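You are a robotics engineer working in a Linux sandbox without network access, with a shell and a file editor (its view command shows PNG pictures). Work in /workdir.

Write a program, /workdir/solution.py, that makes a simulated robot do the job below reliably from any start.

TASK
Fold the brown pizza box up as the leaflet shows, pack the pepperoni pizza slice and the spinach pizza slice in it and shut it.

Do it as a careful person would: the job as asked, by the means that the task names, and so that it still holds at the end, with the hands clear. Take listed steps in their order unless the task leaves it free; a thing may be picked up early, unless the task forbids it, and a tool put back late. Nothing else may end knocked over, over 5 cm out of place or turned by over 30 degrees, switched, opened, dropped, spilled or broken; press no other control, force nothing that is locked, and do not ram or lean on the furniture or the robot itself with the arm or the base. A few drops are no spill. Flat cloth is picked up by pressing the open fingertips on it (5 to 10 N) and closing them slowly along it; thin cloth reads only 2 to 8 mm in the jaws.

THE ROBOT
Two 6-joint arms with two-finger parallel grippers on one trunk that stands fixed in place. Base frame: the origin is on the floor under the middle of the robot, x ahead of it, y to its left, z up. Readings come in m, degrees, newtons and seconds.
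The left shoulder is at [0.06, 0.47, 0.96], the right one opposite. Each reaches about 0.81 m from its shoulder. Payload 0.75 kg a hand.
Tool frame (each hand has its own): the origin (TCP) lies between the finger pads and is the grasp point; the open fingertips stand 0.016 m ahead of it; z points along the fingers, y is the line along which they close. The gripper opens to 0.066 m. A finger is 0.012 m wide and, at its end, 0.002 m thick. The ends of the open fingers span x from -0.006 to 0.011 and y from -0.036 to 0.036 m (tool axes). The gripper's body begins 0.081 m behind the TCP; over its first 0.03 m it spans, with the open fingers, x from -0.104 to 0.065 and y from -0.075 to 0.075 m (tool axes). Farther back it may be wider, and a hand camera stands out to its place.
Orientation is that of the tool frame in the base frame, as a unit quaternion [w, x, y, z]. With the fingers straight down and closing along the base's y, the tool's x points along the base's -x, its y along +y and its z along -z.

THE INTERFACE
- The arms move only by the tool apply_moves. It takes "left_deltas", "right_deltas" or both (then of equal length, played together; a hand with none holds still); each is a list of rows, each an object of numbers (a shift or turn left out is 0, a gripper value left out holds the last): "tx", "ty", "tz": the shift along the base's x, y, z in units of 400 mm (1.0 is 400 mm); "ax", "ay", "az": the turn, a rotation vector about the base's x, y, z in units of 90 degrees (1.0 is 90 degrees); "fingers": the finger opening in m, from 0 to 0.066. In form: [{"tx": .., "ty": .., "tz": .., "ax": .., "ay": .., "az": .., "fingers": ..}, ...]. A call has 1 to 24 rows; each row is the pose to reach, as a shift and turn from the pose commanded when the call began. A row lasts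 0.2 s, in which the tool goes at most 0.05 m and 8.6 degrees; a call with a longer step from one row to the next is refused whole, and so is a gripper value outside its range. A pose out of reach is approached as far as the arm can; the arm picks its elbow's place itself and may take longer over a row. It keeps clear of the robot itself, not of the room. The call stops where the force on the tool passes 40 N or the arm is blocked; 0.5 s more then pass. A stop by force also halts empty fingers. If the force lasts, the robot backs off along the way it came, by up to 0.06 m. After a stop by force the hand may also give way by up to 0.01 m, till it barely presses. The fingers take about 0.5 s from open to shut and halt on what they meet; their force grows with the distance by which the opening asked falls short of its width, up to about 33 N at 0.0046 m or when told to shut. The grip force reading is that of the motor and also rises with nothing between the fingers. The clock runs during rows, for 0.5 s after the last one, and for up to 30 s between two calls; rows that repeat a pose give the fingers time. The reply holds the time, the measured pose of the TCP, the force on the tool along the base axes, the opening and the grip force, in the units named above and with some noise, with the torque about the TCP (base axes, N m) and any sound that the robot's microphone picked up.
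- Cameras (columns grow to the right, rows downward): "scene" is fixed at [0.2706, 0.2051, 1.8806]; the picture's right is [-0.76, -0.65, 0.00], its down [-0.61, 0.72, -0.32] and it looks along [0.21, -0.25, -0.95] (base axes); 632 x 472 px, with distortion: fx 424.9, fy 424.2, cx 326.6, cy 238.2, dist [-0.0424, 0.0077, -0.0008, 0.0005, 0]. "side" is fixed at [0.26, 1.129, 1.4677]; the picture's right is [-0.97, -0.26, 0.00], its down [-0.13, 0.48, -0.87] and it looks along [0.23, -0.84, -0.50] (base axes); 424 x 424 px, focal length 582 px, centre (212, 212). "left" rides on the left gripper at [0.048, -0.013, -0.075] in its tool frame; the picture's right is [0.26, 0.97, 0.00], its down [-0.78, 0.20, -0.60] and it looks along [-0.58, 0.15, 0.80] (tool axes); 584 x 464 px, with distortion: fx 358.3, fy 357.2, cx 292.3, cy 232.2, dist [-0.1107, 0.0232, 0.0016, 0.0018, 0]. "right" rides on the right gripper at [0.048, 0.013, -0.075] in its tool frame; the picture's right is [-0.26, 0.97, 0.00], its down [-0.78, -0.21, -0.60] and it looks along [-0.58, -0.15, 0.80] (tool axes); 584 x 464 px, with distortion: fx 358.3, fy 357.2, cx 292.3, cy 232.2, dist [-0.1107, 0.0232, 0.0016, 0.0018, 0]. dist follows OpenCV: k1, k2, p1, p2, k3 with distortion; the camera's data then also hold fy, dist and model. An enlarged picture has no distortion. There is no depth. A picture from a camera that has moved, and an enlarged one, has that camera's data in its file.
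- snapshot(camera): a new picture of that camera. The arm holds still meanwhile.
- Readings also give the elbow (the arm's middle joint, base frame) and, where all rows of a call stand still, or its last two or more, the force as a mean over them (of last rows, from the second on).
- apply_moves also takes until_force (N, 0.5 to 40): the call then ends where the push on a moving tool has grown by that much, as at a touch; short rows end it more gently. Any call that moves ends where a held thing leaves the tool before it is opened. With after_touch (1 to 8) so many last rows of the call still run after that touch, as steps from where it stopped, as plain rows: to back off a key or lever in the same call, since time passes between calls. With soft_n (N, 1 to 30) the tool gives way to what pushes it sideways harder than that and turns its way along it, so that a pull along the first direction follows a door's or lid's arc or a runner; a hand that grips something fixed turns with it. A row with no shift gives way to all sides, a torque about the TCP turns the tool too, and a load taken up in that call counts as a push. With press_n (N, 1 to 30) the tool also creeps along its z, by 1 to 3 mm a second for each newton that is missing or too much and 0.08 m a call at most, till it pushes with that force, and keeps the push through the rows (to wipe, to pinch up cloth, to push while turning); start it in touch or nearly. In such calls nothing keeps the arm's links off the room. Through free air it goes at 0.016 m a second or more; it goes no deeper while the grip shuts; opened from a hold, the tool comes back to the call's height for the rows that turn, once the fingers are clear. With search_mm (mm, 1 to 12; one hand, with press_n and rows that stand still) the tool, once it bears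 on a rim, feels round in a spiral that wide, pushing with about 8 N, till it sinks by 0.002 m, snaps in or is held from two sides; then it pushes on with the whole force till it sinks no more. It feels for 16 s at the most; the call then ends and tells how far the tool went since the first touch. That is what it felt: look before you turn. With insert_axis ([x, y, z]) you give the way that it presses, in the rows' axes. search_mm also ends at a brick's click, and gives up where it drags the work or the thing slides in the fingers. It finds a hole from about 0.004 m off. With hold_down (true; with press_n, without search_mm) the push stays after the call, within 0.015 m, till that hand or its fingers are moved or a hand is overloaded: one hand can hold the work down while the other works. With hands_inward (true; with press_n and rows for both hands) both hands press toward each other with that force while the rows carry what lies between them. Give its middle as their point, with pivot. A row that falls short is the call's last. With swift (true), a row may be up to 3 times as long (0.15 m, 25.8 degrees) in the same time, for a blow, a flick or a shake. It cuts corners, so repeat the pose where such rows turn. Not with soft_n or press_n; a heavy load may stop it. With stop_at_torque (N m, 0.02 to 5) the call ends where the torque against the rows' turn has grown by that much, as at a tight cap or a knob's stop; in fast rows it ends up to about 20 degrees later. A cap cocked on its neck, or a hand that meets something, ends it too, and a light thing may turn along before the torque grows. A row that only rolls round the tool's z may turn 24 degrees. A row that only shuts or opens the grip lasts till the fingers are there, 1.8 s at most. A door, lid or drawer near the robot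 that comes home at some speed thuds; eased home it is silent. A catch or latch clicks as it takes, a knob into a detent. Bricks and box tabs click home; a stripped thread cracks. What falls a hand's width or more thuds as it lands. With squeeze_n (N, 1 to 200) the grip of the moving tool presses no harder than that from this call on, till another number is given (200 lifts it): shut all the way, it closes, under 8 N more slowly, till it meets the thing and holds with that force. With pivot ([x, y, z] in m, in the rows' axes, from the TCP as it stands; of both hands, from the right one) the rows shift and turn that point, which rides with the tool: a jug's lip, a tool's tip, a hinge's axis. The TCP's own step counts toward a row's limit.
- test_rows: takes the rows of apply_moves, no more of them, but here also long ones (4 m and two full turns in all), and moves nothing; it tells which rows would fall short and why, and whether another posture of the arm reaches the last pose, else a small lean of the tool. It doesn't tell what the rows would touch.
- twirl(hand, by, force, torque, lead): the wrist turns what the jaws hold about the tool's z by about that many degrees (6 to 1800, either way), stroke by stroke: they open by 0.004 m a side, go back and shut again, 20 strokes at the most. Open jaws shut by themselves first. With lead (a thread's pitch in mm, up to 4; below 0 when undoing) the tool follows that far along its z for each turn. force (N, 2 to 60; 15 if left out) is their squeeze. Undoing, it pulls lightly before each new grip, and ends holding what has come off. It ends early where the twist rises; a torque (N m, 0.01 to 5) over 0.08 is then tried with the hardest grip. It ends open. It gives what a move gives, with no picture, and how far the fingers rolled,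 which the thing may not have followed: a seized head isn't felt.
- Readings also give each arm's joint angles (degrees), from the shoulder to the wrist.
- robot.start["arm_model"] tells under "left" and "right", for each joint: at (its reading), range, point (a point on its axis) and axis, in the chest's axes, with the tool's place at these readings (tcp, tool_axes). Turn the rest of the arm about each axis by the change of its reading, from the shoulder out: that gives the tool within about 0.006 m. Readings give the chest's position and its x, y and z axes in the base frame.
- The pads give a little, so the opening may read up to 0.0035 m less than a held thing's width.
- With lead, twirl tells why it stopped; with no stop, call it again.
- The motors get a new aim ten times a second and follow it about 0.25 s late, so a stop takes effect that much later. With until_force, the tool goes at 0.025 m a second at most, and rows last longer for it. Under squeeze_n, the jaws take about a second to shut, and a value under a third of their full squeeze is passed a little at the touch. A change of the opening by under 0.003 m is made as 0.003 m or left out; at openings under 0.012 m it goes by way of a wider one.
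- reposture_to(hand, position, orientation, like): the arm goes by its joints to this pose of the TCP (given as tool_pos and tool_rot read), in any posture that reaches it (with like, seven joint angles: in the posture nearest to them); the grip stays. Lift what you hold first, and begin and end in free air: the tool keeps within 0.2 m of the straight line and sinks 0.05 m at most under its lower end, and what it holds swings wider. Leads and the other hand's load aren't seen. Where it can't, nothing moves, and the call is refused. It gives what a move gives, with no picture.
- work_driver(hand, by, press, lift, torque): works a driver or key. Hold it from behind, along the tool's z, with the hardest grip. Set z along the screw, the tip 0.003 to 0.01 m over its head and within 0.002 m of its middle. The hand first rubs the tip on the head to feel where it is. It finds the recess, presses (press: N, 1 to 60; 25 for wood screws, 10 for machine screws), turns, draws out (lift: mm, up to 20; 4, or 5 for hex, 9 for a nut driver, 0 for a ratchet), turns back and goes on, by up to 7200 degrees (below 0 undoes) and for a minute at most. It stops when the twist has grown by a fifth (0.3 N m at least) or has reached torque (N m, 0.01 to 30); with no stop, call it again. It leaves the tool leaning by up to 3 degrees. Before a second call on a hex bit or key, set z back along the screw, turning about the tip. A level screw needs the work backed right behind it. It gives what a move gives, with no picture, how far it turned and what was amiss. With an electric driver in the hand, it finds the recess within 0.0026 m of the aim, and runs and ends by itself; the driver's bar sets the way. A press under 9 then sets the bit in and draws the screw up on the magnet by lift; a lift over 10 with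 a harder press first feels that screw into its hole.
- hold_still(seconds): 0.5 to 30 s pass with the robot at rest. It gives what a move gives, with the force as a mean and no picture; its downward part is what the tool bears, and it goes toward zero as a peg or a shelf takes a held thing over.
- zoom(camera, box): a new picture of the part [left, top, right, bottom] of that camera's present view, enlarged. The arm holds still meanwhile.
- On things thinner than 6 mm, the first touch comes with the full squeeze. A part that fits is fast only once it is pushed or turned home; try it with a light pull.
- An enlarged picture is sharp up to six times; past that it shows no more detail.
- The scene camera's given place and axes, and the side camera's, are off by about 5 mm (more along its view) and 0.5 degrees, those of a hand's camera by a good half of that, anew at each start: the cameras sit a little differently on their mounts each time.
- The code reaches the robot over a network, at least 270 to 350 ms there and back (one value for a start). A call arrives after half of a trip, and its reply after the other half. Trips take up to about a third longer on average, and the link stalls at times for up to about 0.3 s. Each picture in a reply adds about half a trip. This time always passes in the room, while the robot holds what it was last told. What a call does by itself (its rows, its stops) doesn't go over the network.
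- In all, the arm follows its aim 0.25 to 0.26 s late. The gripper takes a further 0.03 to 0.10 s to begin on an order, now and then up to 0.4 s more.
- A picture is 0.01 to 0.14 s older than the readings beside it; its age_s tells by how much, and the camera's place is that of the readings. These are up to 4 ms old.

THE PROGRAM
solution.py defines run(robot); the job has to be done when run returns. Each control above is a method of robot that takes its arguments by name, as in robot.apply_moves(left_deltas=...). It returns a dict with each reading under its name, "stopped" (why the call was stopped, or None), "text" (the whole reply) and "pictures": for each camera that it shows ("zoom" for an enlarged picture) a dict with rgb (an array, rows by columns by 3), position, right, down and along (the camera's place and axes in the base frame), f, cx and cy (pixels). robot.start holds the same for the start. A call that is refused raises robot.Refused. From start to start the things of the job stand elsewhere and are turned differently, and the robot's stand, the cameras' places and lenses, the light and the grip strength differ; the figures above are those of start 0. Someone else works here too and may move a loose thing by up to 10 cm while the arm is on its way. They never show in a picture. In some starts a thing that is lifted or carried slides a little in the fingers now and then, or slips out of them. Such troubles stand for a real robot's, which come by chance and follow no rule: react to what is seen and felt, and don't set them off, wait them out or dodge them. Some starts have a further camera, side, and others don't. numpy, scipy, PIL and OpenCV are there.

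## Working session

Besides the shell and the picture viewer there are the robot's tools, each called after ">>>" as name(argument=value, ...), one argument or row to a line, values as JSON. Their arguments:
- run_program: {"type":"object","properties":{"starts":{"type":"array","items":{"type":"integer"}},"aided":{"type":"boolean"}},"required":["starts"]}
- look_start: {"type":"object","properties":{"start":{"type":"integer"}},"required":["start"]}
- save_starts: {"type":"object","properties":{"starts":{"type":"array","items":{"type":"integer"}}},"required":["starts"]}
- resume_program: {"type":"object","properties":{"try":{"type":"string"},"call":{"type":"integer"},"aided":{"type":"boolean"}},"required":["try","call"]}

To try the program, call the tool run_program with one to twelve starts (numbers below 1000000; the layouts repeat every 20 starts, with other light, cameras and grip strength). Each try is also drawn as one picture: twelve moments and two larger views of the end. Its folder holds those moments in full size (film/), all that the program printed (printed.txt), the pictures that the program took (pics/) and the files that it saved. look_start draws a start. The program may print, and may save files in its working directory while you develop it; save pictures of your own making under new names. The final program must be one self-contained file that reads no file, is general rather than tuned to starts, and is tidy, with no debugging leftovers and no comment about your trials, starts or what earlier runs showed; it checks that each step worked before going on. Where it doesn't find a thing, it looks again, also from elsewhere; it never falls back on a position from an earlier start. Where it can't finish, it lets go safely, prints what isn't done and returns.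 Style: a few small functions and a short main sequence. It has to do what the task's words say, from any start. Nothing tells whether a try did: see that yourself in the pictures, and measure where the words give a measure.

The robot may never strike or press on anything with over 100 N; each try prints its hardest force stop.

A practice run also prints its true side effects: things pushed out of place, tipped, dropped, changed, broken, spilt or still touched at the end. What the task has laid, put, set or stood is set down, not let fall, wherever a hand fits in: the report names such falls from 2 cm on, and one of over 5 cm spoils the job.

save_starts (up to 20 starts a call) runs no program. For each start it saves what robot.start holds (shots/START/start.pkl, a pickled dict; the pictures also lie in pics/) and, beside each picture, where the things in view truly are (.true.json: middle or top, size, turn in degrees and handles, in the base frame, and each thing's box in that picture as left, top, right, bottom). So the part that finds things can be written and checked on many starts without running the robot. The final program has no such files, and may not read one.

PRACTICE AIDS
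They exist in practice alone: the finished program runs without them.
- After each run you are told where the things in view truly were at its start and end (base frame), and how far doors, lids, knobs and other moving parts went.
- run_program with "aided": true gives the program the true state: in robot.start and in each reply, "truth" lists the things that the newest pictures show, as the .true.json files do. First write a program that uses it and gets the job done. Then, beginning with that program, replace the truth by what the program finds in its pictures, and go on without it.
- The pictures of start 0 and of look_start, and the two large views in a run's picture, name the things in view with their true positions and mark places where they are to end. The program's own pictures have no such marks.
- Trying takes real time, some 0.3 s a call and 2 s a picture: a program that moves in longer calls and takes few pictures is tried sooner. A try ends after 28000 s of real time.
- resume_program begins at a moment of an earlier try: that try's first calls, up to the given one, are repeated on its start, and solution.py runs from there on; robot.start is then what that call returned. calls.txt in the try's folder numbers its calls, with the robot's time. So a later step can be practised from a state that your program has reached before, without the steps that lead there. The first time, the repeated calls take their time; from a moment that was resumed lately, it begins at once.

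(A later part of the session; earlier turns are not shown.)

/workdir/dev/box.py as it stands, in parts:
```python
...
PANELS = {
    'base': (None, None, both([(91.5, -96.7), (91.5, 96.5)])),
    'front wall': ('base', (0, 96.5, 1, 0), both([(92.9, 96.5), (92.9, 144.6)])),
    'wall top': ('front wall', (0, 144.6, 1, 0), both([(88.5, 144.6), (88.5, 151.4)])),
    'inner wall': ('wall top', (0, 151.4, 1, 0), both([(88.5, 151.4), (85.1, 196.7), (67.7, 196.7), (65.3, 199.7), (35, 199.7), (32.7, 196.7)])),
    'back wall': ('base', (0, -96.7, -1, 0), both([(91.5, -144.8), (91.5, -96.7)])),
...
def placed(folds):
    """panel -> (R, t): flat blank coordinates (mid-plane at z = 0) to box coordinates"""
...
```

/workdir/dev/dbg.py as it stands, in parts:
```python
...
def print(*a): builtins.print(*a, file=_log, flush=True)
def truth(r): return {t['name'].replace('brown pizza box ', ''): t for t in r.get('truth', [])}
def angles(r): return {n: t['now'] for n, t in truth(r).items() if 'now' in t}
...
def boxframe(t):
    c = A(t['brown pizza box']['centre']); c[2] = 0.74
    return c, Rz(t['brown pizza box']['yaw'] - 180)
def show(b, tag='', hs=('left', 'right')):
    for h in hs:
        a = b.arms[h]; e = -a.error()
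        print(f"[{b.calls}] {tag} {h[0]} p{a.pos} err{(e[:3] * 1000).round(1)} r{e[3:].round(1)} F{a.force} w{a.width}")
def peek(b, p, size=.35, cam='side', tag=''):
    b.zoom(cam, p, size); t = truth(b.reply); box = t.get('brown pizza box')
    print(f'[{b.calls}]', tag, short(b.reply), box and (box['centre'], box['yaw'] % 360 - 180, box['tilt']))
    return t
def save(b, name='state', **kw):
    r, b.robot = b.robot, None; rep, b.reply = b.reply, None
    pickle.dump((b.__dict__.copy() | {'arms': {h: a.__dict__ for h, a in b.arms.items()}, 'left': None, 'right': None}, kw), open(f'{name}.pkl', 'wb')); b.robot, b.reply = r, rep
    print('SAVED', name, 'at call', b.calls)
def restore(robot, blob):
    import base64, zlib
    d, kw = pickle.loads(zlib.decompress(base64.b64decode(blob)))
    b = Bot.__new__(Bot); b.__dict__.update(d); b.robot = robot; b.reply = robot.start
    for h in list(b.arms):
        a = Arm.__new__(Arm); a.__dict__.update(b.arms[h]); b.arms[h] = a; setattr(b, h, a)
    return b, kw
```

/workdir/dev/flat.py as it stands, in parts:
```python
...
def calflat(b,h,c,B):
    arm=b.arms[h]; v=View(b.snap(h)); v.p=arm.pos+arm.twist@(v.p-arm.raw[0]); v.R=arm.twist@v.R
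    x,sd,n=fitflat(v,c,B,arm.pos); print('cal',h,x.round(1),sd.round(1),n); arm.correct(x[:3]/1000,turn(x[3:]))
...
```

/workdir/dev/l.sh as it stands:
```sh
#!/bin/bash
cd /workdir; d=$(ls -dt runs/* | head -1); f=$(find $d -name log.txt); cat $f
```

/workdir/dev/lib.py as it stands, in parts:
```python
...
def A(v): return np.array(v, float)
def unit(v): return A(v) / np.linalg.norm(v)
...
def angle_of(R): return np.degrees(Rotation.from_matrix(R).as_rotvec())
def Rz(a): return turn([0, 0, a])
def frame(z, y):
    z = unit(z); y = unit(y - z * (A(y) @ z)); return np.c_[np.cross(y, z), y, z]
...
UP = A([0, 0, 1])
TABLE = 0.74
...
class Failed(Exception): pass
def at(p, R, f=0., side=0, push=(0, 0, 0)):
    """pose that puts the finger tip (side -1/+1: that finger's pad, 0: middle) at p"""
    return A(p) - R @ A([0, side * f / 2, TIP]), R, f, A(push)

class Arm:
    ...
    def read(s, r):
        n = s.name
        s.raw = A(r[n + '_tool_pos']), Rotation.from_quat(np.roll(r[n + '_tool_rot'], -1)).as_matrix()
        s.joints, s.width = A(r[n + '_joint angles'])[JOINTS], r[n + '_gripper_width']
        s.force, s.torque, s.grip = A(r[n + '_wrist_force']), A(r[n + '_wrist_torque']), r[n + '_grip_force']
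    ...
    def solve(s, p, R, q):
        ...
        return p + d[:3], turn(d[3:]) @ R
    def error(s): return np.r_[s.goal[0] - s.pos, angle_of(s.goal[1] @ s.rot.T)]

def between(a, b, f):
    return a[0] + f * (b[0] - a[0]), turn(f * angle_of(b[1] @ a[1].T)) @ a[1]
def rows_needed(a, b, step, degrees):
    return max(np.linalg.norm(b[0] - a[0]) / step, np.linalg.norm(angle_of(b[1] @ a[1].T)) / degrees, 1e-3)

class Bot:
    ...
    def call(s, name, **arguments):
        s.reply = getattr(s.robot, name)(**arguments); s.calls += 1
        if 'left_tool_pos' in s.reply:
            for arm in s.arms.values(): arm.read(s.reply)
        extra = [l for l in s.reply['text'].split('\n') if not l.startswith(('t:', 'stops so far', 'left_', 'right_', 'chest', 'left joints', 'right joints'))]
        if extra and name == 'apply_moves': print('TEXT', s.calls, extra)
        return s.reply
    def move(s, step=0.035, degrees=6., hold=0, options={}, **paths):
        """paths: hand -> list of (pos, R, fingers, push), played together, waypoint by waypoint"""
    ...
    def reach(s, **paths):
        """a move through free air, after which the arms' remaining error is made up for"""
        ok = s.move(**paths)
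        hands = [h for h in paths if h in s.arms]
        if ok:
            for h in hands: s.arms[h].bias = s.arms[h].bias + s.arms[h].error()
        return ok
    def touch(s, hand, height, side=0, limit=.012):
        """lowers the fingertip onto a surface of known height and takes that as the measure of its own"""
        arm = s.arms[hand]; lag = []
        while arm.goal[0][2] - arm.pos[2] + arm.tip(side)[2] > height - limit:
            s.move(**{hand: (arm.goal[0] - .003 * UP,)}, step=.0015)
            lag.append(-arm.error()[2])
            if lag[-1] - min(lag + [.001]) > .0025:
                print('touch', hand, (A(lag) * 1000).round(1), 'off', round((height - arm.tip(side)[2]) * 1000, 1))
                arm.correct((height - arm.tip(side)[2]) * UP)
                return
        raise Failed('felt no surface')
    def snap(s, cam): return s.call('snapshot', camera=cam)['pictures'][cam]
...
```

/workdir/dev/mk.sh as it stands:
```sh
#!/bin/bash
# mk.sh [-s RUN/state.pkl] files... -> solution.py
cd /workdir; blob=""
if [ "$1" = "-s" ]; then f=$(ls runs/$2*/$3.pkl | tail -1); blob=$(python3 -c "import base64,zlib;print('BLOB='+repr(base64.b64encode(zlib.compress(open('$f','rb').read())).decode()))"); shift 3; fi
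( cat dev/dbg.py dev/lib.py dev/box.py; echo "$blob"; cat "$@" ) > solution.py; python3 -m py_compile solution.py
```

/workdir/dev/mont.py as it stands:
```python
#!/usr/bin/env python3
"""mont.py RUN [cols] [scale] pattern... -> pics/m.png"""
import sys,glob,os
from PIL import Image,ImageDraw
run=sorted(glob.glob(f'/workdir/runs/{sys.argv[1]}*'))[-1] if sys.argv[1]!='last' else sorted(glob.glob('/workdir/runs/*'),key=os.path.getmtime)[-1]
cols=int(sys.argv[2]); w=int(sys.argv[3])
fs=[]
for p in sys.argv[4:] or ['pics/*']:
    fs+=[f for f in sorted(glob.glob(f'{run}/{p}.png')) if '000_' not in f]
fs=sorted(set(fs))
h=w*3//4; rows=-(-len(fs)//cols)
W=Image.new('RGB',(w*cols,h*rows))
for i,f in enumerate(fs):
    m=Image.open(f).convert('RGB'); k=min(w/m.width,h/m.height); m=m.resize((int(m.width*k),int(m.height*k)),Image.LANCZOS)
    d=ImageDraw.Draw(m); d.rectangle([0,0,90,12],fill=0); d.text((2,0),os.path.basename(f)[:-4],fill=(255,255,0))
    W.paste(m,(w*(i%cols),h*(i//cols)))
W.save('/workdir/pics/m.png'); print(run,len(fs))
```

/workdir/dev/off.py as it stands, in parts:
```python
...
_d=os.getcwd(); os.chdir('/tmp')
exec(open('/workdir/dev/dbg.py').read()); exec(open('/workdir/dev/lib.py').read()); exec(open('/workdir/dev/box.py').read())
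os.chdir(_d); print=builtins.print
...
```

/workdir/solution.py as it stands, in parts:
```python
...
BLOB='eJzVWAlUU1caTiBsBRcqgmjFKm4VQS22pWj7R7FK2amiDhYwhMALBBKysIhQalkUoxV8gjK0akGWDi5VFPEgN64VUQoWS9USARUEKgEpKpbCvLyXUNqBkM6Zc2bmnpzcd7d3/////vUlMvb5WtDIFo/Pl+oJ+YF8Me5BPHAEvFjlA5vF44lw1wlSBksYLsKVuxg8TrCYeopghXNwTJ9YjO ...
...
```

View /workdir/pics/m.png

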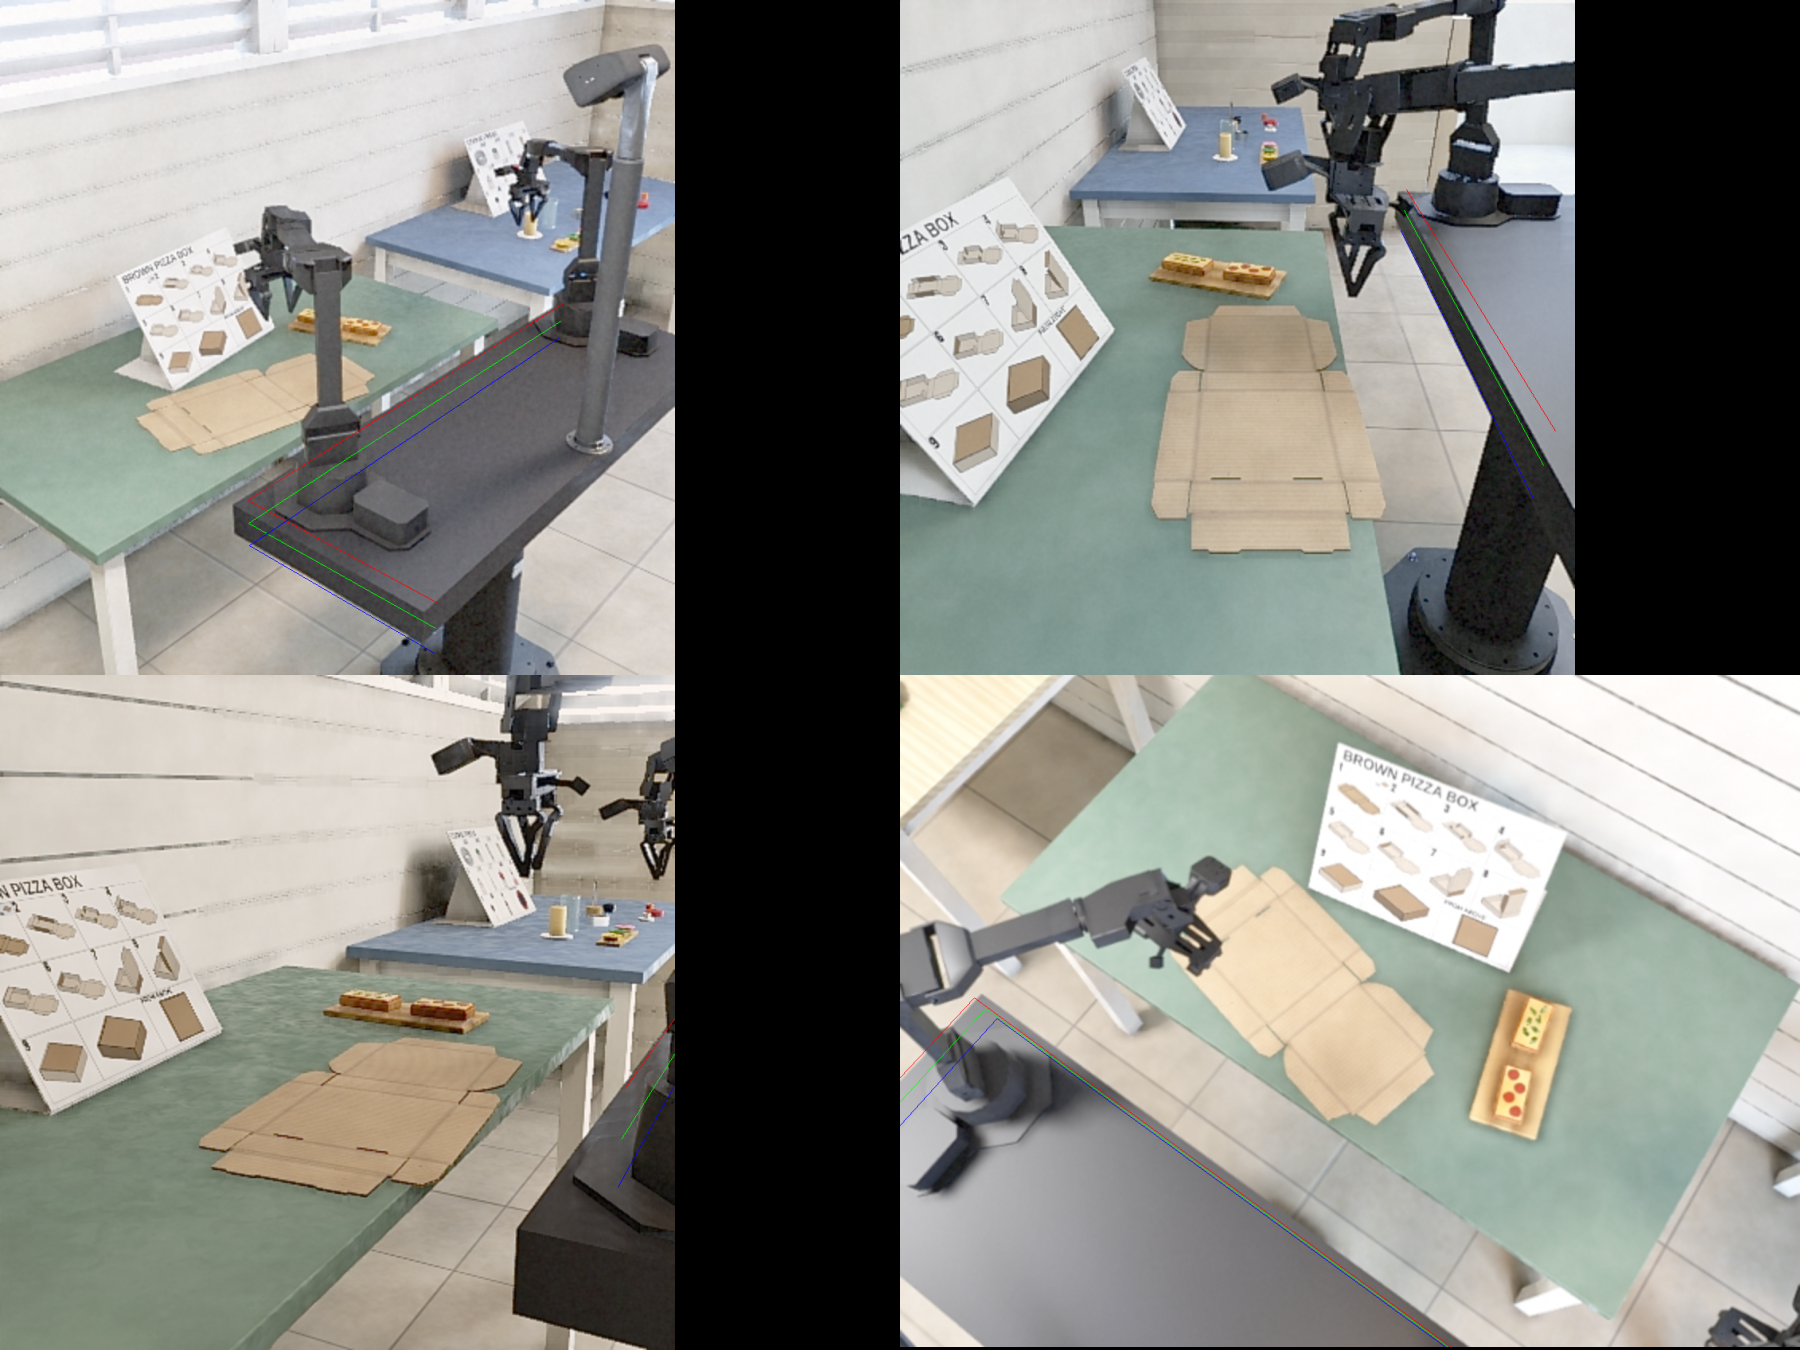

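```bash
cd /workdir
python3 - <<'E'
s=open('/workdir/dev/lib.py').read()
s=s.replace("""    def error(s): return""","""    def posture(s, path):
        \"\"\"the joint angles at the start of a path that carry it out with the most room to spare\"\"\"
        poses = [path[0][:2]] + [between(a, b, f) for a, b in zip(path, path[1:]) for n in [int(np.ceil(rows_needed(a, b, .04, 8)))] for f in np.arange(1, n + 1) / n]
        poses = [(p - s.shift, s.twist.T @ R) for p, R in poses]
        wrist = poses[0][0] - .2 * poses[0][1][:, 2] - s.point[1]
        yaw = s.zero[0] + np.degrees(np.arctan2(*wrist[1::-1]) - np.arctan2(-s.axis[1][0], s.axis[1][1])) * s.axis[0][2]
        best = -np.inf, None
        for seed in ((0, 50, -100), (0, 50, 100), (0, -50, -100), (0, -50, 100), (90, 50, 0), (-90, 50, 0), (90, -50, 0), (-90, -50, 0)):
            q, track = np.r_[yaw, 30, 80, seed], []
            for p, R in poses:
                q, miss = s.solve(p, R, q); track.append(q)
                if miss > .0005: break
            else:
                track = A(track)
                room = np.minimum(track - s.range[:, 0], s.range[:, 1] - track).min(0) / [10, 3, 3, 12, 6, 12]
                score = min(room.min(), 25 / (1 + abs(np.diff(track, axis=0, prepend=track[:1])).max()), 2) - abs(track[0] - s.q).sum() / 2000
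                if score > best[0]: best = score, track[0]
        return best
    def error(s): return""")
s=s.replace("""    def touch(s, hand""","""    def travel(s, hand, pose, joints):
        \"\"\"by the joints to a pose in free air\"\"\"
        arm = s.arms[hand]; p, R = pose[0] - arm.shift, arm.twist.T @ pose[1]
        s.call('reposture_to', hand=hand, position=p.tolist(), orientation=np.roll(Rotation.from_matrix(R).as_quat(), 1).tolist(), like=np.insert(joints, 2, 0).tolist())
        print('TRAVEL', s.calls, hand, joints.round(), arm.joints.round(), s.reply['stopped'])
        arm.play = np.sign(arm.joints - arm.q); arm.cmd, arm.goal, arm.q = (p, R), pose[:2], joints
        s.reach(**{hand: pose})
    def touch(s, hand""")
open('/workdir/dev/lib.py','w').write(s)
E
cat > dev/job.py <<'E'
EDGE = 0.35
class Box:
    def __init__(s): s.c, s.yaw, s.folds = A([0, 0, TABLE]), 0., {n: 0. for n in PANELS if n != 'base'}
    def place(s, panel='base', **folds):
        R, t = placed(s.folds | {n.replace('_', ' '): a for n, a in folds.items()})[panel]
        return Rz(s.yaw) @ R, s.c + Rz(s.yaw) @ t
    def point(s, X, Y, Z=0.): return s.c + Rz(s.yaw) @ A([X, Y, Z]) / 1000
    def hold(s, panel, angle, xy, along, flip):
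        """the pose of fingers that lie on both faces of a panel at this angle, their tips at xy, pointing along"""
        R, t = s.place(panel, **{panel: angle})
        return t + R @ A([*xy, 0]) / 1000, frame(R @ A([*along, 0]), flip * R[:, 2])

def look(b, box, tag=''):
    t = peek(b, box.point(0, -85, 20), .7, 'scene', tag)
    if 'brown pizza box' in t: box.c, B = boxframe(t); box.yaw = angle_of(B)[2]
    box.folds.update(angles(b.reply))
    if 'side' in b.cams: t = peek(b, box.point(0, -50, 20), .5, 'side', tag); box.folds.update(angles(b.reply))

def lifted(pose, dz, back=0.): return (pose[0] + dz * UP - back * pose[1][:, 2],) + tuple(pose[1:3]) + (np.zeros(3),)

def begin(b, hand, *options):
    """goes to the start of the path, among these, that suits the arm best"""
    arm = b.arms[hand]
    (score, joints), k = max(((arm.posture(path), k) for k, path in enumerate(options)), key=lambda x: x[0][0])
    print('posture', hand, k, round(score, 2))
    if joints is None: raise Failed('out of reach')
    b.travel(hand, options[k][0], joints)
    return k

def drag(b, box, shift):
    R = frame(-UP, Rz(box.yaw) @ A([1, 0, 0]))
    down = at(box.point(0, 0, 3), R, .04)
    b.reach(left=[lifted(down, .03), lifted(down, .01)], step=.02); b.touch('left', TABLE + .003)
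    push = A([0, 0, -7])
    b.move(left=[down[:3] + (push,), (down[0] + shift, R, None, push + 3 * unit(shift))], step=.012); show(b, 'drag', ['left'])
    b.reach(left=lifted((b.left.pos, R, None), .1))

def side_path(box, name, flip, Y, over):
    k = 1 if 'left' in name else -1
    grip = lambda a: box.hold(name, a, (k * 101.5, Y), (-k, 0), flip)
    R = grip(50)[1]
    closing = [at(grip(max(0, 50 - np.degrees(np.arcsin(min(1, (w - .003) / .038)))))[0] + flip * .0015 * R[:, 1], R, w, flip) for w in (.05, .04, .03, .022, .014)] + [at(*grip(50))]
    return [lifted(closing[0], .12), lifted(closing[0], .015)], closing, [at(*grip(a)) for a in np.linspace(50, over, 12)]

def fold_side(b, box, name, Y=-30, over=106):
    paths = [side_path(box, name, flip, Y, over) for flip in (1, -1)]
    k = begin(b, 'left', *(sum(p, []) for p in paths)); approach, closing, bending = paths[k]
    b.reach(left=approach[1]); show(b, '', ['left']); b.snap('left')
    b.move(left=closing, step=.004, hold=3, options=dict(squeeze_n=20)); show(b, 'shut', ['left']); peek(b, closing[0][0], .3)
    b.move(left=bending, degrees=4, hold=2); show(b, 'bent', ['left']); peek(b, closing[0][0], .3)
    return (1, -1)[k]
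E
cat > dev/e9.py <<'E'
def run(robot):
    b=Bot(robot); box=Box(); box.c,B=boxframe(truth(robot.start)); box.yaw=angle_of(B)[2]
    pose=at(box.point(0,20,120),frame(-UP,Rz(box.yaw)@A([1,0,0])),.066)
    begin(b,'left',[pose]); calflat(b,'left',box.c,Rz(box.yaw))
    drag(b,box,A([.343-box.point(-91.5,-30)[0],0,0])); look(b,box)
    save(b,'s1',box=box.__dict__)
    flip=fold_side(b,box,'right side',over=90)
    g=lambda a: at(*box.hold('right side',a,(-101.5,-30),(1,0),flip))
    for a in (90,100,106,112):
        b.move(left=g(a),degrees=4,hold=3); show(b,str(a),['left']); peek(b,g(a)[0],.3)
        b.move(left=g(a-15),degrees=4); b.move(left=(None,None,.03),hold=2); peek(b,g(a)[0],.3)
    b.call('hold_still',seconds=20); peek(b,g(a)[0],.3)
    b.reach(left=lifted(g(90)[:2]+(None,),.1)); look(b,box)
    save(b,'s2',box=box.__dict__)
E
dev/mk.sh dev/flat.py dev/job.py dev/e9.py
```

```text
(no output)
```

>>> run_program(
  starts=[12],
  aided=true,
)

```text
start 12: the program ran to its end; ended at 85 s after 45 calls; force stops 0; side effects: none; picture: runs/016_start12/film.png
truly, at the start (base frame, m): brown pizza box middle [0.466, 0.235, 0.741], turned -179.0 degrees; pepperoni pizza slice middle [0.537, -0.281, 0.763], turned -80.0 degrees; brown pizza box inside top [0.466, 0.233, 0.743], turned -179.0 degrees; spinach pizza slice middle [0.672, -0.264, 0.763], turned -87.0 degrees; brown pizza box right back ear middle [0.354, 0.111, 0.741], turned to 0.0 degrees (shut 90.0, open 0.0); brown pizza box right side middle [0.35, 0.232, 0.741], turned to 0.0 degrees (shut 90.0, open 0.0); brown pizza box back wall middle [0.469, 0.114, 0.741], turned to -0.0 degrees (shut 90.0, open 0.0); brown pizza box right lid wing middle [0.366,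 -0.008, 0.741], turned to 0.0 degrees (shut 90.0, open 0.0); brown pizza box lid middle [0.472, -0.002, 0.741], turned to 0.0 degrees (shut 90.0, open 0.0); brown pizza box right front ear middle [0.347, 0.354, 0.741], turned to -0.0 degrees (shut 90.0, open 0.0); brown pizza box left back ear middle [0.584, 0.117, 0.741], turned to 0.0 degrees (shut 90.0, open 0.0); brown pizza box front wall middle [0.463, 0.355, 0.741], turned to -0.0 degrees (shut 90.0, open 0.0); brown pizza box left side middle [0.582, 0.237, 0.741], turned to 0.0 degrees (shut 90.0, open 0.0); brown pizza box wall top middle [0.462, 0.383, 0.741], turned to -0.0 degrees (shut 90.0, open 0.0); brown pizza box left lid wing middle [0.578, -0.002, 0.741], turned to 0.0 degrees (shut 90.0, open 0.0); brown pizza box lid flap middle [0.475, -0.113, 0.741], turned to 0.0 degrees (shut 90.0, open 0.0)
truly, at the end (base frame, m): brown pizza box middle [0.447, 0.243, 0.741], turned -173.0 degrees; pepperoni pizza slice middle [0.537, -0.281, 0.763], turned -80.0 degrees; brown pizza box inside top [0.447, 0.241, 0.743], turned -173.0 degrees; spinach pizza slice middle [0.672, -0.264, 0.763], turned -87.0 degrees; brown pizza box right side middle [0.333, 0.23, 0.749], turned to 18.8 degrees (shut 90.0, open 0.0); brown pizza box right back ear middle [0.347, 0.11, 0.749], turned to 0.2 degrees (shut 90.0, open 0.0); brown pizza box back wall middle [0.461, 0.123, 0.741], turned to -0.0 degrees (shut 90.0, open 0.0); brown pizza box right front ear middle [0.319, 0.351, 0.749], turned to -0.0 degrees (shut 90.0, open 0.0); brown pizza box front wall middle [0.433, 0.363, 0.741], turned to -0.0 degrees (shut 90.0, open 0.0); brown pizza box wall top middle [0.43, 0.39, 0.741], turned to 0.0 degrees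 (shut 90.0, open 0.0); brown pizza box right lid wing middle [0.369, -0.007, 0.742], turned to 0.5 degrees (shut 90.0, open 0.0); brown pizza box left side middle [0.562, 0.256, 0.742], turned to 0.4 degrees (shut 90.0, open 0.0); brown pizza box lid middle [0.474, 0.008, 0.741], turned to 0.0 degrees (shut 90.0, open 0.0); brown pizza box inner wall middle [0.426, 0.417, 0.742], turned to 0.0 degrees (shut 90.0, open 0.0); brown pizza box left back ear middle [0.575, 0.137, 0.742], turned to 0.1 degrees (shut 90.0, open 0.0); brown pizza box left front ear middle [0.547, 0.378, 0.742], turned to 0.2 degrees (shut 90.0, open 0.0)
truly, parts that move: brown pizza box right back ear turns from 90 (shut) to 0 (open) degrees: 0 at the start, 0 to 0.3 on the way, 0.2 at the end; brown pizza box right side turns from 90 (shut) to 0 (open) degrees: 0 at the start, 0 to 49.4 on the way, 18.8 at the end; brown pizza box back wall turns from 90 (shut) to 0 (open) degrees: -0 at the start, -0 to 0.7 on the way, -0 at the end; brown pizza box right lid wing turns from 90 (shut) to 0 (open) degrees: 0 at the start, 0 to 0.5 on the way, 0.5 at the end; brown pizza box lid turns from 90 (shut) to 0 (open) degrees: 0 at the start, -0.2 to 0 on the way, 0 at the end; brown pizza box right front ear turns from 90 (shut) to 0 (open) degrees: -0 at the start, -0 to -0 on the way, -0 at the end; brown pizza box left back ear turns from 90 (shut) to 0 (open) degrees: 0 at the start, 0 to 0.1 on the way, 0.1 at the end; brown pizza box front wall turns from 90 (shut) to 0 (open) degrees: -0 at the start, -0 to 0.3 on the way, -0 at the end
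```

```bash
cd /workdir; dev/l.sh | cut -c1-170; python3 dev/mont.py last 6 300
```

```text
posture left 0 1.91
TRAVEL 1 left [ 28.  26.  88.  -0.  65. -61.] [ 28.  27.  88.  -0.  66. -61.] None
cal left [ 2.1 -3.  -0.7 -0.2 -1.  -1.9] [1.3 0.6 1.3 0.2 0.1 0.2] 152
touch left [-3.1 -2.8 -1.7  1.3] off 0.7
[9] drag l p[0.4341 0.2383 0.7587] err[ 0.1  3.3 -0.3] r[0.3 0.2 0.3] F[11.2 -3.9  5.8] w0.0405
[11]   ([0.444, 0.235, 0.741], 3.0, 0)
[12]   ([0.444, 0.235, 0.741], 3.0, 0)
SAVED s1 at call 12
posture left 0 1.88
TRAVEL 13 left [ 65.  11. 129. -60.  43.  27.] [ 65.  12. 129. -60.  43.  27.] None
[15]  l p[0.3152 0.1989 0.7555] err[-0.8  0.6  1.8] r[-0.1 -0.2  0.6] F[-2.8  4.7  6.1] w0.05
[17] shut l p[0.3383 0.1966 0.7622] err[ 0.7 -2.8  0.8] r[-0.1 -0.1 -0.7] F[-1.2 -1.  -5.8] w0.0105
[18]  rs=19.0 ([0.461, 0.233, 0.742], 3.0, 0)
[19] bent l p[0.355  0.193  0.7782] err[ 0.8 -7.3 10.7] r[-0.7 -0.6 -1.6] F[-11.3   9.7  23. ] w0.0132
[20]  rs=49.4 ([0.465, 0.231, 0.741], 3.0, 0)
[21] 90 l p[0.3553 0.1928 0.7782] err[ 1.1 -7.5 10.7] r[-0.8 -0.6 -1.4] F[-10.9   7.3  21.4] w0.0132
[22]  rs=49.4 ([0.465, 0.231, 0.741], 3.0, 0)
[25]  rs=25.2 ([0.466, 0.231, 0.741], 3.0, 0)
[26] 100 l p[0.3543 0.1941 0.7703] err[-4.5 -6.4  3.2] r[-0.3  0.6 -0.7] F[-10.2   5.7  10.4] w0.0185
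[27]  rs=20.3 ([0.473, 0.232, 0.741], 3.0, 0)
[30]  bw=0.7 rs=10.9 ([0.468, 0.239, 0.745], 4.0, 2)
[31] 106 l p[0.3588 0.198  0.7662] err[-2.6 -2.7 -0.3] r[-0.3  0.4 -0.6] F[-8.5  5.3  4.5] w0.0
[32]  rs=12.0 ([0.476, 0.238, 0.743], 4.0, 1)
[35]  rs=12.8 ([0.459, 0.242, 0.742], 6.0, 0)
[36] 112 l p[0.362  0.1987 0.7654] err[-2.  -2.1 -0.2] r[-0.1  0.5 -0.6] F[-9.5  5.5  2.9] w0.0
[37]  rs=17.2 ([0.461, 0.241, 0.741], 6.0, 0)
[40]  rs=18.3 ([0.447, 0.243, 0.742], 7.0, 0)
[42]  rs=18.3 ([0.447, 0.243, 0.741], 7.0, 0)
[44]  rs=18.8 ([0.447, 0.243, 0.741], 7.0, 0)
[45]  rs=18.8 ([0.447, 0.243, 0.741], 7.0, 0)
SAVED s2 at call 45
/workdir/runs/016_start12 17
```

View /workdir/pics/m.png

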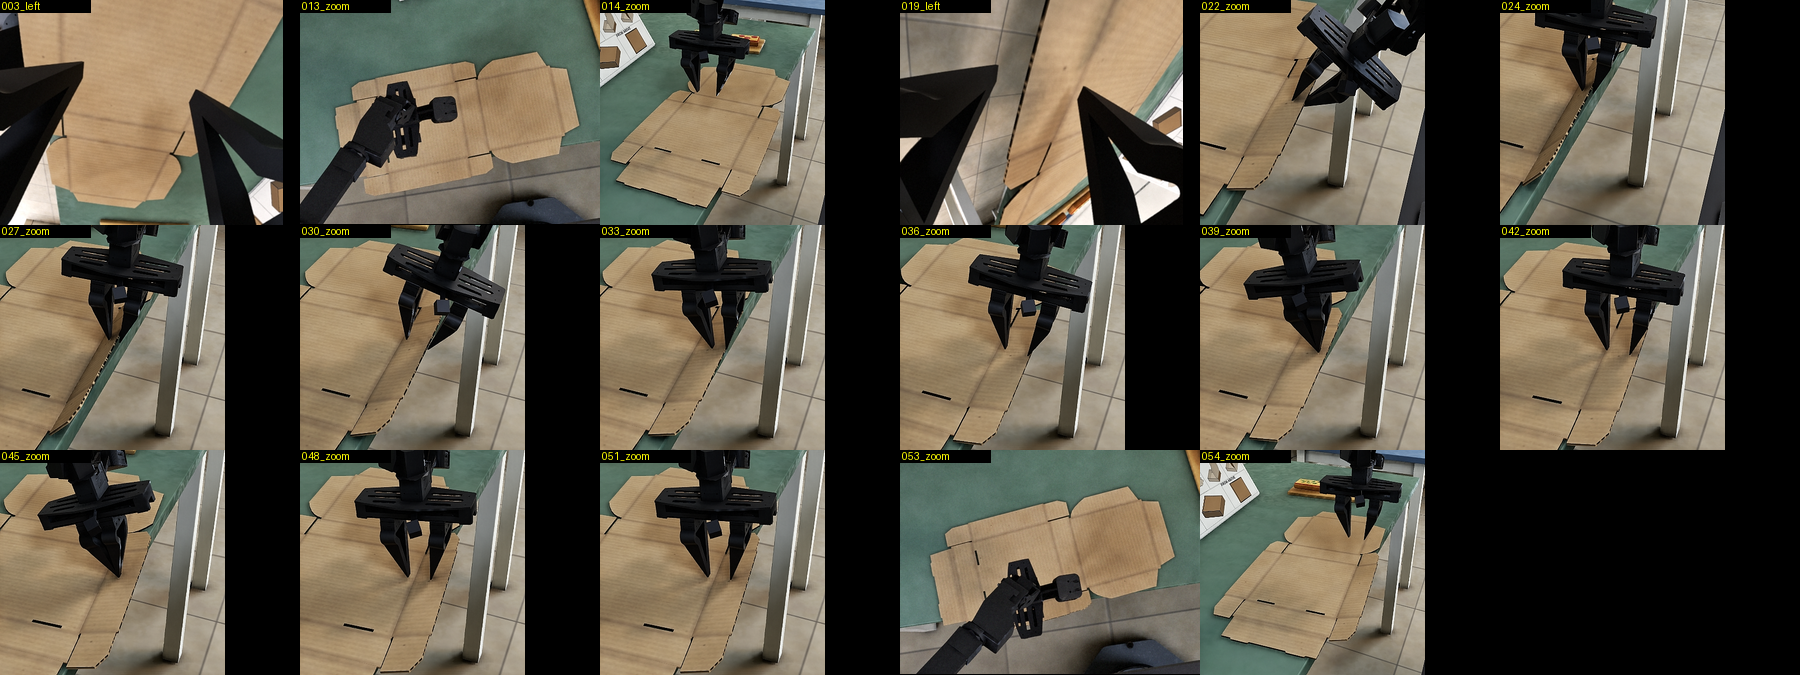

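```bash
cd /workdir; python3 - <<'E'
s=open('/workdir/dev/job.py').read()
a=s.index('def side_path'); e=s.index('def fold_side')
s=s[:a]+'''def side_path(box, name, flip, Y, over):
    k = 1 if 'left' in name else -1
    grip = lambda a, X=97.5: box.hold(name, a, (k * X, Y), (-k, 0), flip)
    R = grip(45)[1]
    closing = [at(grip(a, 139.6)[0] + .042 * R[:, 2] - flip * gap * R[:, 1], R, w, -flip) for a, w, gap in ((0, .06, .008), (0, .046, .002), (8, .036, .002), (16, .026, .002), (26, .015, .002))] + [at(*grip(45))]
    return [lifted(closing[0], .1), lifted(closing[0], .003)], closing[1:], [at(*grip(a)) for a in np.linspace(45, over, 12)]

'''+s[e:]
s=s.replace("squeeze_n=20","squeeze_n=24")
open('/workdir/dev/job.py','w').write(s)
E
cat > dev/e9.py <<'E'
def run(robot):
    b,k=restore(robot,BLOB); box=Box(); box.__dict__=k['box']
    flip=fold_side(b,box,'right side',over=90)
    g=lambda a: at(*box.hold('right side',a,(-97.5,-30),(1,0),flip))
    for a in (90,100,110,118):
        b.move(left=g(a),degrees=4,hold=3); show(b,str(a),['left']); peek(b,g(a)[0],.3)
        b.move(left=g(a-18),degrees=4); b.move(left=(None,None,.03),hold=2); peek(b,g(a)[0],.3)
    b.call('hold_still',seconds=20); peek(b,g(a)[0],.3)
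    b.reach(left=lifted(g(90)[:2]+(None,),.1)); look(b,box)
    save(b,'s2',box=box.__dict__)
E
dev/mk.sh -s 016 s1 dev/flat.py dev/job.py dev/e9.py
```

```text
(no output)
```

>>> resume_program(
  try="016_start12",
  call=12,
  aided=true,
)

```text
start 12: the program ran to its end; ended at 89 s after 34 calls; force stops 0; side effects: none; picture: runs/017_start12/film.png
truly, at the start (base frame, m): brown pizza box middle [0.466, 0.235, 0.741], turned -179.0 degrees; pepperoni pizza slice middle [0.537, -0.281, 0.763], turned -80.0 degrees; brown pizza box inside top [0.466, 0.233, 0.743], turned -179.0 degrees; spinach pizza slice middle [0.672, -0.264, 0.763], turned -87.0 degrees; brown pizza box right back ear middle [0.354, 0.111, 0.741], turned to 0.0 degrees (shut 90.0, open 0.0); brown pizza box right side middle [0.35, 0.232, 0.741], turned to 0.0 degrees (shut 90.0, open 0.0); brown pizza box back wall middle [0.469, 0.114, 0.741], turned to -0.0 degrees (shut 90.0, open 0.0); brown pizza box right lid wing middle [0.366, -0.008, 0.741], turned to 0.0 degrees (shut 90.0, open 0.0); brown pizza box lid middle [0.472, -0.002, 0.741], turned to 0.0 degrees (shut 90.0, open 0.0); brown pizza box right front ear middle [0.347, 0.354, 0.741], turned to -0.0 degrees (shut 90.0, open 0.0); brown pizza box left back ear middle [0.584, 0.117, 0.741], turned to 0.0 degrees (shut 90.0, open 0.0); brown pizza box front wall middle [0.463, 0.355, 0.741], turned to -0.0 degrees (shut 90.0, open 0.0); brown pizza box left side middle [0.582, 0.237, 0.741], turned to 0.0 degrees (shut 90.0, open 0.0); brown pizza box wall top middle [0.462, 0.383, 0.741], turned to -0.0 degrees (shut 90.0, open 0.0); brown pizza box left lid wing middle [0.578, -0.002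, 0.741], turned to 0.0 degrees (shut 90.0, open 0.0); brown pizza box lid flap middle [0.475, -0.113, 0.741], turned to 0.0 degrees (shut 90.0, open 0.0)
truly, at the end (base frame, m): brown pizza box middle [0.434, 0.237, 0.742], turned -172.0 degrees; pepperoni pizza slice middle [0.537, -0.281, 0.763], turned -80.0 degrees; brown pizza box inside top [0.434, 0.236, 0.743], turned -172.0 degrees; spinach pizza slice middle [0.672, -0.264, 0.763], turned -87.0 degrees; brown pizza box right side middle [0.319, 0.221, 0.741], turned to -0.7 degrees (shut 90.0, open 0.0); brown pizza box right back ear middle [0.337, 0.102, 0.742], turned to 1.0 degrees (shut 90.0, open 0.0); brown pizza box back wall middle [0.451, 0.118, 0.742], turned to -0.1 degrees (shut 90.0, open 0.0); brown pizza box right front ear middle [0.302, 0.342, 0.741], turned to 0.0 degrees (shut 90.0, open 0.0); brown pizza box front wall middle [0.416, 0.357, 0.742], turned to 0.2 degrees (shut 90.0, open 0.0); brown pizza box wall top middle [0.412, 0.384, 0.742], turned to 0.0 degrees (shut 90.0, open 0.0); brown pizza box left side middle [0.548, 0.254, 0.742], turned to 0.1 degrees (shut 90.0, open 0.0); brown pizza box right lid wing middle [0.364, -0.015, 0.742], turned to 0.1 degrees (shut 90.0, open 0.0); brown pizza box inner wall middle [0.408, 0.411, 0.742], turned to -0.0 degrees (shut 90.0, open 0.0); brown pizza box left back ear middle [0.565, 0.135, 0.742], turned to 0.2 degrees (shut 90.0, open 0.0); brown pizza box lid middle [0.468, 0.004, 0.742], turned to 0.0 degrees (shut 90.0, open 0.0); brown pizza box left front ear middle [0.53, 0.375, 0.742], turned to 0.3 degrees (shut 90.0, open 0.0)
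truly, parts that move: brown pizza box right back ear turns from 90 (shut) to 0 (open) degrees: 0 at the start, 0 to 1.1 on the way, 1 at the end; brown pizza box right side turns from 90 (shut) to 0 (open) degrees: 0 at the start, -10.9 to 0.1 on the way, -0.7 at the end; brown pizza box back wall turns from 90 (shut) to 0 (open) degrees: -0 at the start, -0.1 to 0.3 on the way, -0.1 at the end; brown pizza box right lid wing turns from 90 (shut) to 0 (open) degrees: 0 at the start, 0 to 0.1 on the way, 0.1 at the end; brown pizza box lid turns from 90 (shut) to 0 (open) degrees: 0 at the start, -0.3 to 0 on the way, 0 at the end; brown pizza box right front ear turns from 90 (shut) to 0 (open) degrees: -0 at the start, -0 to -0 on the way, 0 at the end; brown pizza box left back ear turns from 90 (shut) to 0 (open) degrees: 0 at the start, 0 to 0.2 on the way, 0.2 at the end; brown pizza box front wall turns from 90 (shut) to 0 (open) degrees: -0 at the start, -0 to 0.6 on the way, 0.2 at the end
```

```bash
cd /workdir; dev/l.sh | cut -c1-170; python3 dev/mont.py last 7 250
```

```text
posture left 0 1.69
TRAVEL 13 left [ 63.  17. 129. -73.  43.  39.] [ 63.  18. 129. -73.  43.  38.] None
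[15]  l p[0.341  0.1991 0.7471] err[ 0.9 -0.4  5.4] r[-0.5 -0.9  0.6] F[-8.   8.2 17.5] w0.0603
[17] shut l p[0.3368 0.1979 0.7555] err[-1.9 -1.6 -1.6] r[ 0.4  0.4 -1.2] F[-0.5 -1.4 -0.7] w0.0
[18]  rbe=1.1 rs=-3.4 ([0.439, 0.229, 0.745], 0.0, 2)
[20] bent l p[0.3518 0.1998 0.7585] err[-2.4 -0.5 -5. ] r[ 0.4  0.6 -0.8] F[-6.4  5.5  3.6] w0.0
[21]  rbe=1.1 rs=-2.8 ([0.442, 0.229, 0.741], 0.0, 0)
[22] 90 l p[0.3521 0.1996 0.7585] err[-2.1 -0.7 -5. ] r[ 0.4  0.6 -0.8] F[-6.7  4.7  3.4] w0.0
[23]  rbe=1.1 rs=-2.8 ([0.442, 0.228, 0.741], 0.0, 0)
[26]  rbe=1.1 rs=-2.7 ([0.421, 0.242, 0.752], 9.0, 9)
[27] 100 l p[0.3541 0.199  0.759 ] err[-4.  -1.5 -4.2] r[ 0.6  0.8 -1.1] F[-9.7  6.1  4.3] w0.0
[28]  rbe=1.1 rs=-2.7 ([0.425, 0.242, 0.741], 8.0, 0)
[31]  rbe=1.0 rs=-2.7 ([0.414, 0.242, 0.744], 8.0, 3)
[32] 110 l p[0.3581 0.1988 0.7592] err[-3.7 -1.9 -3. ] r[ 0.5  0.6 -0.8] F[-8.8  5.5  5.7] w0.0
[33]  rbe=1.0 rs=-2.7 ([0.416, 0.241, 0.741], 9.0, 0)
[36]  rbe=0.9 rs=-2.6 ([0.427, 0.239, 0.741], 8.0, 0)
[37] 118 l p[0.3622 0.1985 0.7594] err[-2.4 -2.3 -1.5] r[ 0.3  0.7 -0.5] F[-10.1   6.3   9.1] w0.0004
[38]  rbe=0.9 rs=-2.6 ([0.424, 0.239, 0.741], 8.0, 0)
[41]  rbe=1.0 rs=-0.8 ([0.433, 0.237, 0.742], 8.0, 0)
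[43]  rbe=1.0 rs=-0.7 ([0.433, 0.237, 0.742], 8.0, 0)
[45]  rbe=1.0 rs=-0.7 ([0.434, 0.237, 0.742], 8.0, 0)
[46]  rbe=1.0 rs=-0.7 ([0.434, 0.237, 0.742], 8.0, 0)
SAVED s2 at call 46
/workdir/runs/017_start12 15
```

View /workdir/pics/m.png

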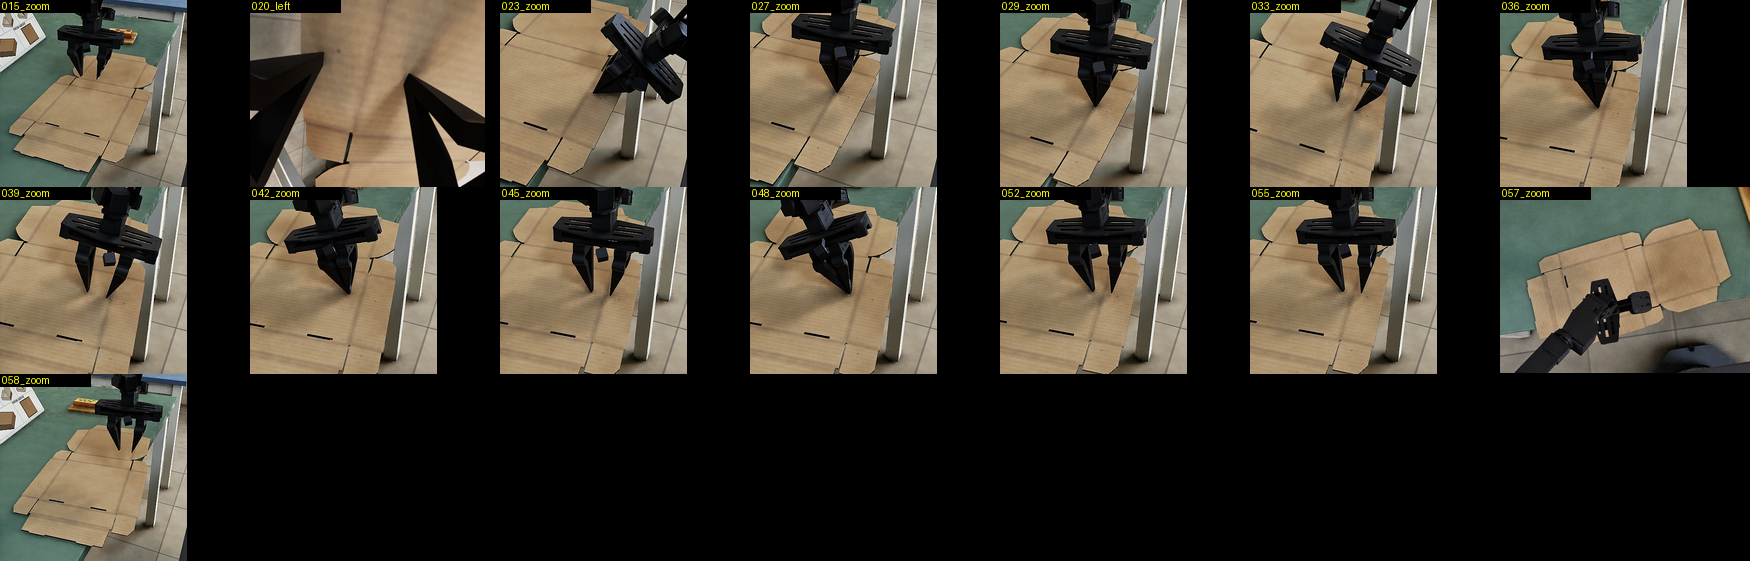

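```bash
cd /workdir; python3 - <<'E'
s=open('/workdir/dev/job.py').read()
s=s.replace("return [lifted(closing[0], .1), lifted(closing[0], .003)], closing[1:]","return [lifted(closing[0], .06, .06), lifted(closing[0], 0, .06), lifted(closing[0], 0, .012)], closing")
s=s.replace("b.reach(left=approach[1]);","b.reach(left=approach[1]); b.reach(left=approach[2], step=.015);")
open('/workdir/dev/job.py','w').write(s)
E
dev/mk.sh -s 016 s1 dev/flat.py dev/job.py dev/e9.py
```

```text
(no output)
```

>>> resume_program(
  try="016_start12",
  call=12,
  aided=true,
)

```text
start 12: the program ran to its end; ended at 90 s after 35 calls; force stops 0; side effects: none; picture: runs/018_start12/film.png
truly, at the start (base frame, m): brown pizza box middle [0.466, 0.235, 0.741], turned -179.0 degrees; pepperoni pizza slice middle [0.537, -0.281, 0.763], turned -80.0 degrees; brown pizza box inside top [0.466, 0.233, 0.743], turned -179.0 degrees; spinach pizza slice middle [0.672, -0.264, 0.763], turned -87.0 degrees; brown pizza box right back ear middle [0.354, 0.111, 0.741], turned to 0.0 degrees (shut 90.0, open 0.0); brown pizza box right side middle [0.35, 0.232, 0.741], turned to 0.0 degrees (shut 90.0, open 0.0); brown pizza box back wall middle [0.469, 0.114, 0.741], turned to -0.0 degrees (shut 90.0, open 0.0); brown pizza box right lid wing middle [0.366, -0.008, 0.741], turned to 0.0 degrees (shut 90.0, open 0.0); brown pizza box lid middle [0.472, -0.002, 0.741], turned to 0.0 degrees (shut 90.0, open 0.0); brown pizza box right front ear middle [0.347, 0.354, 0.741], turned to -0.0 degrees (shut 90.0, open 0.0); brown pizza box left back ear middle [0.584, 0.117, 0.741], turned to 0.0 degrees (shut 90.0, open 0.0); brown pizza box front wall middle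 [0.463, 0.355, 0.741], turned to -0.0 degrees (shut 90.0, open 0.0); brown pizza box left side middle [0.582, 0.237, 0.741], turned to 0.0 degrees (shut 90.0, open 0.0); brown pizza box wall top middle [0.462, 0.383, 0.741], turned to -0.0 degrees (shut 90.0, open 0.0); brown pizza box left lid wing middle [0.578, -0.002, 0.741], turned to 0.0 degrees (shut 90.0, open 0.0); brown pizza box lid flap middle [0.475, -0.113, 0.741], turned to 0.0 degrees (shut 90.0, open 0.0)
truly, at the end (base frame, m): brown pizza box middle [0.444, 0.237, 0.742], turned -178.0 degrees; pepperoni pizza slice middle [0.537, -0.281, 0.763], turned -80.0 degrees; brown pizza box inside top [0.444, 0.235, 0.743], turned -178.0 degrees; spinach pizza slice middle [0.672, -0.264, 0.763], turned -87.0 degrees; brown pizza box right side middle [0.343, 0.234, 0.763], turned to 64.4 degrees (shut 90.0, open 0.0); brown pizza box right back ear middle [0.346, 0.114, 0.763], turned to 0.2 degrees (shut 90.0, open 0.0); brown pizza box back wall middle [0.448, 0.116, 0.742], turned to -0.0 degrees (shut 90.0, open 0.0); brown pizza box right front ear middle [0.339, 0.357, 0.763], turned to 0.0 degrees (shut 90.0, open 0.0); brown pizza box front wall middle [0.441, 0.358, 0.742], turned to 0.1 degrees (shut 90.0, open 0.0); brown pizza box wall top middle [0.44, 0.385, 0.742], turned to 0.0 degrees (shut 90.0, open 0.0); brown pizza box right lid wing middle [0.346, -0.005, 0.742], turned to 0.0 degrees (shut 90.0, open 0.0); brown pizza box left side middle [0.56, 0.24, 0.742], turned to 0.4 degrees (shut 90.0, open 0.0); brown pizza box inner wall middle [0.439, 0.412, 0.742], turned to 0.0 degrees (shut 90.0, open 0.0); brown pizza box lid middle [0.451, 0.001, 0.741], turned to 0.0 degrees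 (shut 90.0, open 0.0); brown pizza box left back ear middle [0.563, 0.12, 0.742], turned to 0.1 degrees (shut 90.0, open 0.0); brown pizza box left front ear middle [0.556, 0.363, 0.742], turned to 0.1 degrees (shut 90.0, open 0.0)
truly, parts that move: brown pizza box right back ear turns from 90 (shut) to 0 (open) degrees: 0 at the start, 0 to 0.2 on the way, 0.2 at the end; brown pizza box right side turns from 90 (shut) to 0 (open) degrees: 0 at the start, 0 to 115.7 on the way, 64.4 at the end; brown pizza box back wall turns from 90 (shut) to 0 (open) degrees: -0 at the start, -0 to -0 on the way, -0 at the end; brown pizza box right lid wing turns from 90 (shut) to 0 (open) degrees: 0 at the start, 0 to 0 on the way, 0 at the end; brown pizza box lid turns from 90 (shut) to 0 (open) degrees: 0 at the start, 0 to 0 on the way, 0 at the end; brown pizza box right front ear turns from 90 (shut) to 0 (open) degrees: -0 at the start, -0 to -0 on the way, 0 at the end; brown pizza box left back ear turns from 90 (shut) to 0 (open) degrees: 0 at the start, 0 to 0.1 on the way, 0.1 at the end; brown pizza box front wall turns from 90 (shut) to 0 (open) degrees: -0 at the start, -0 to 0.1 on the way, 0.1 at the end
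```

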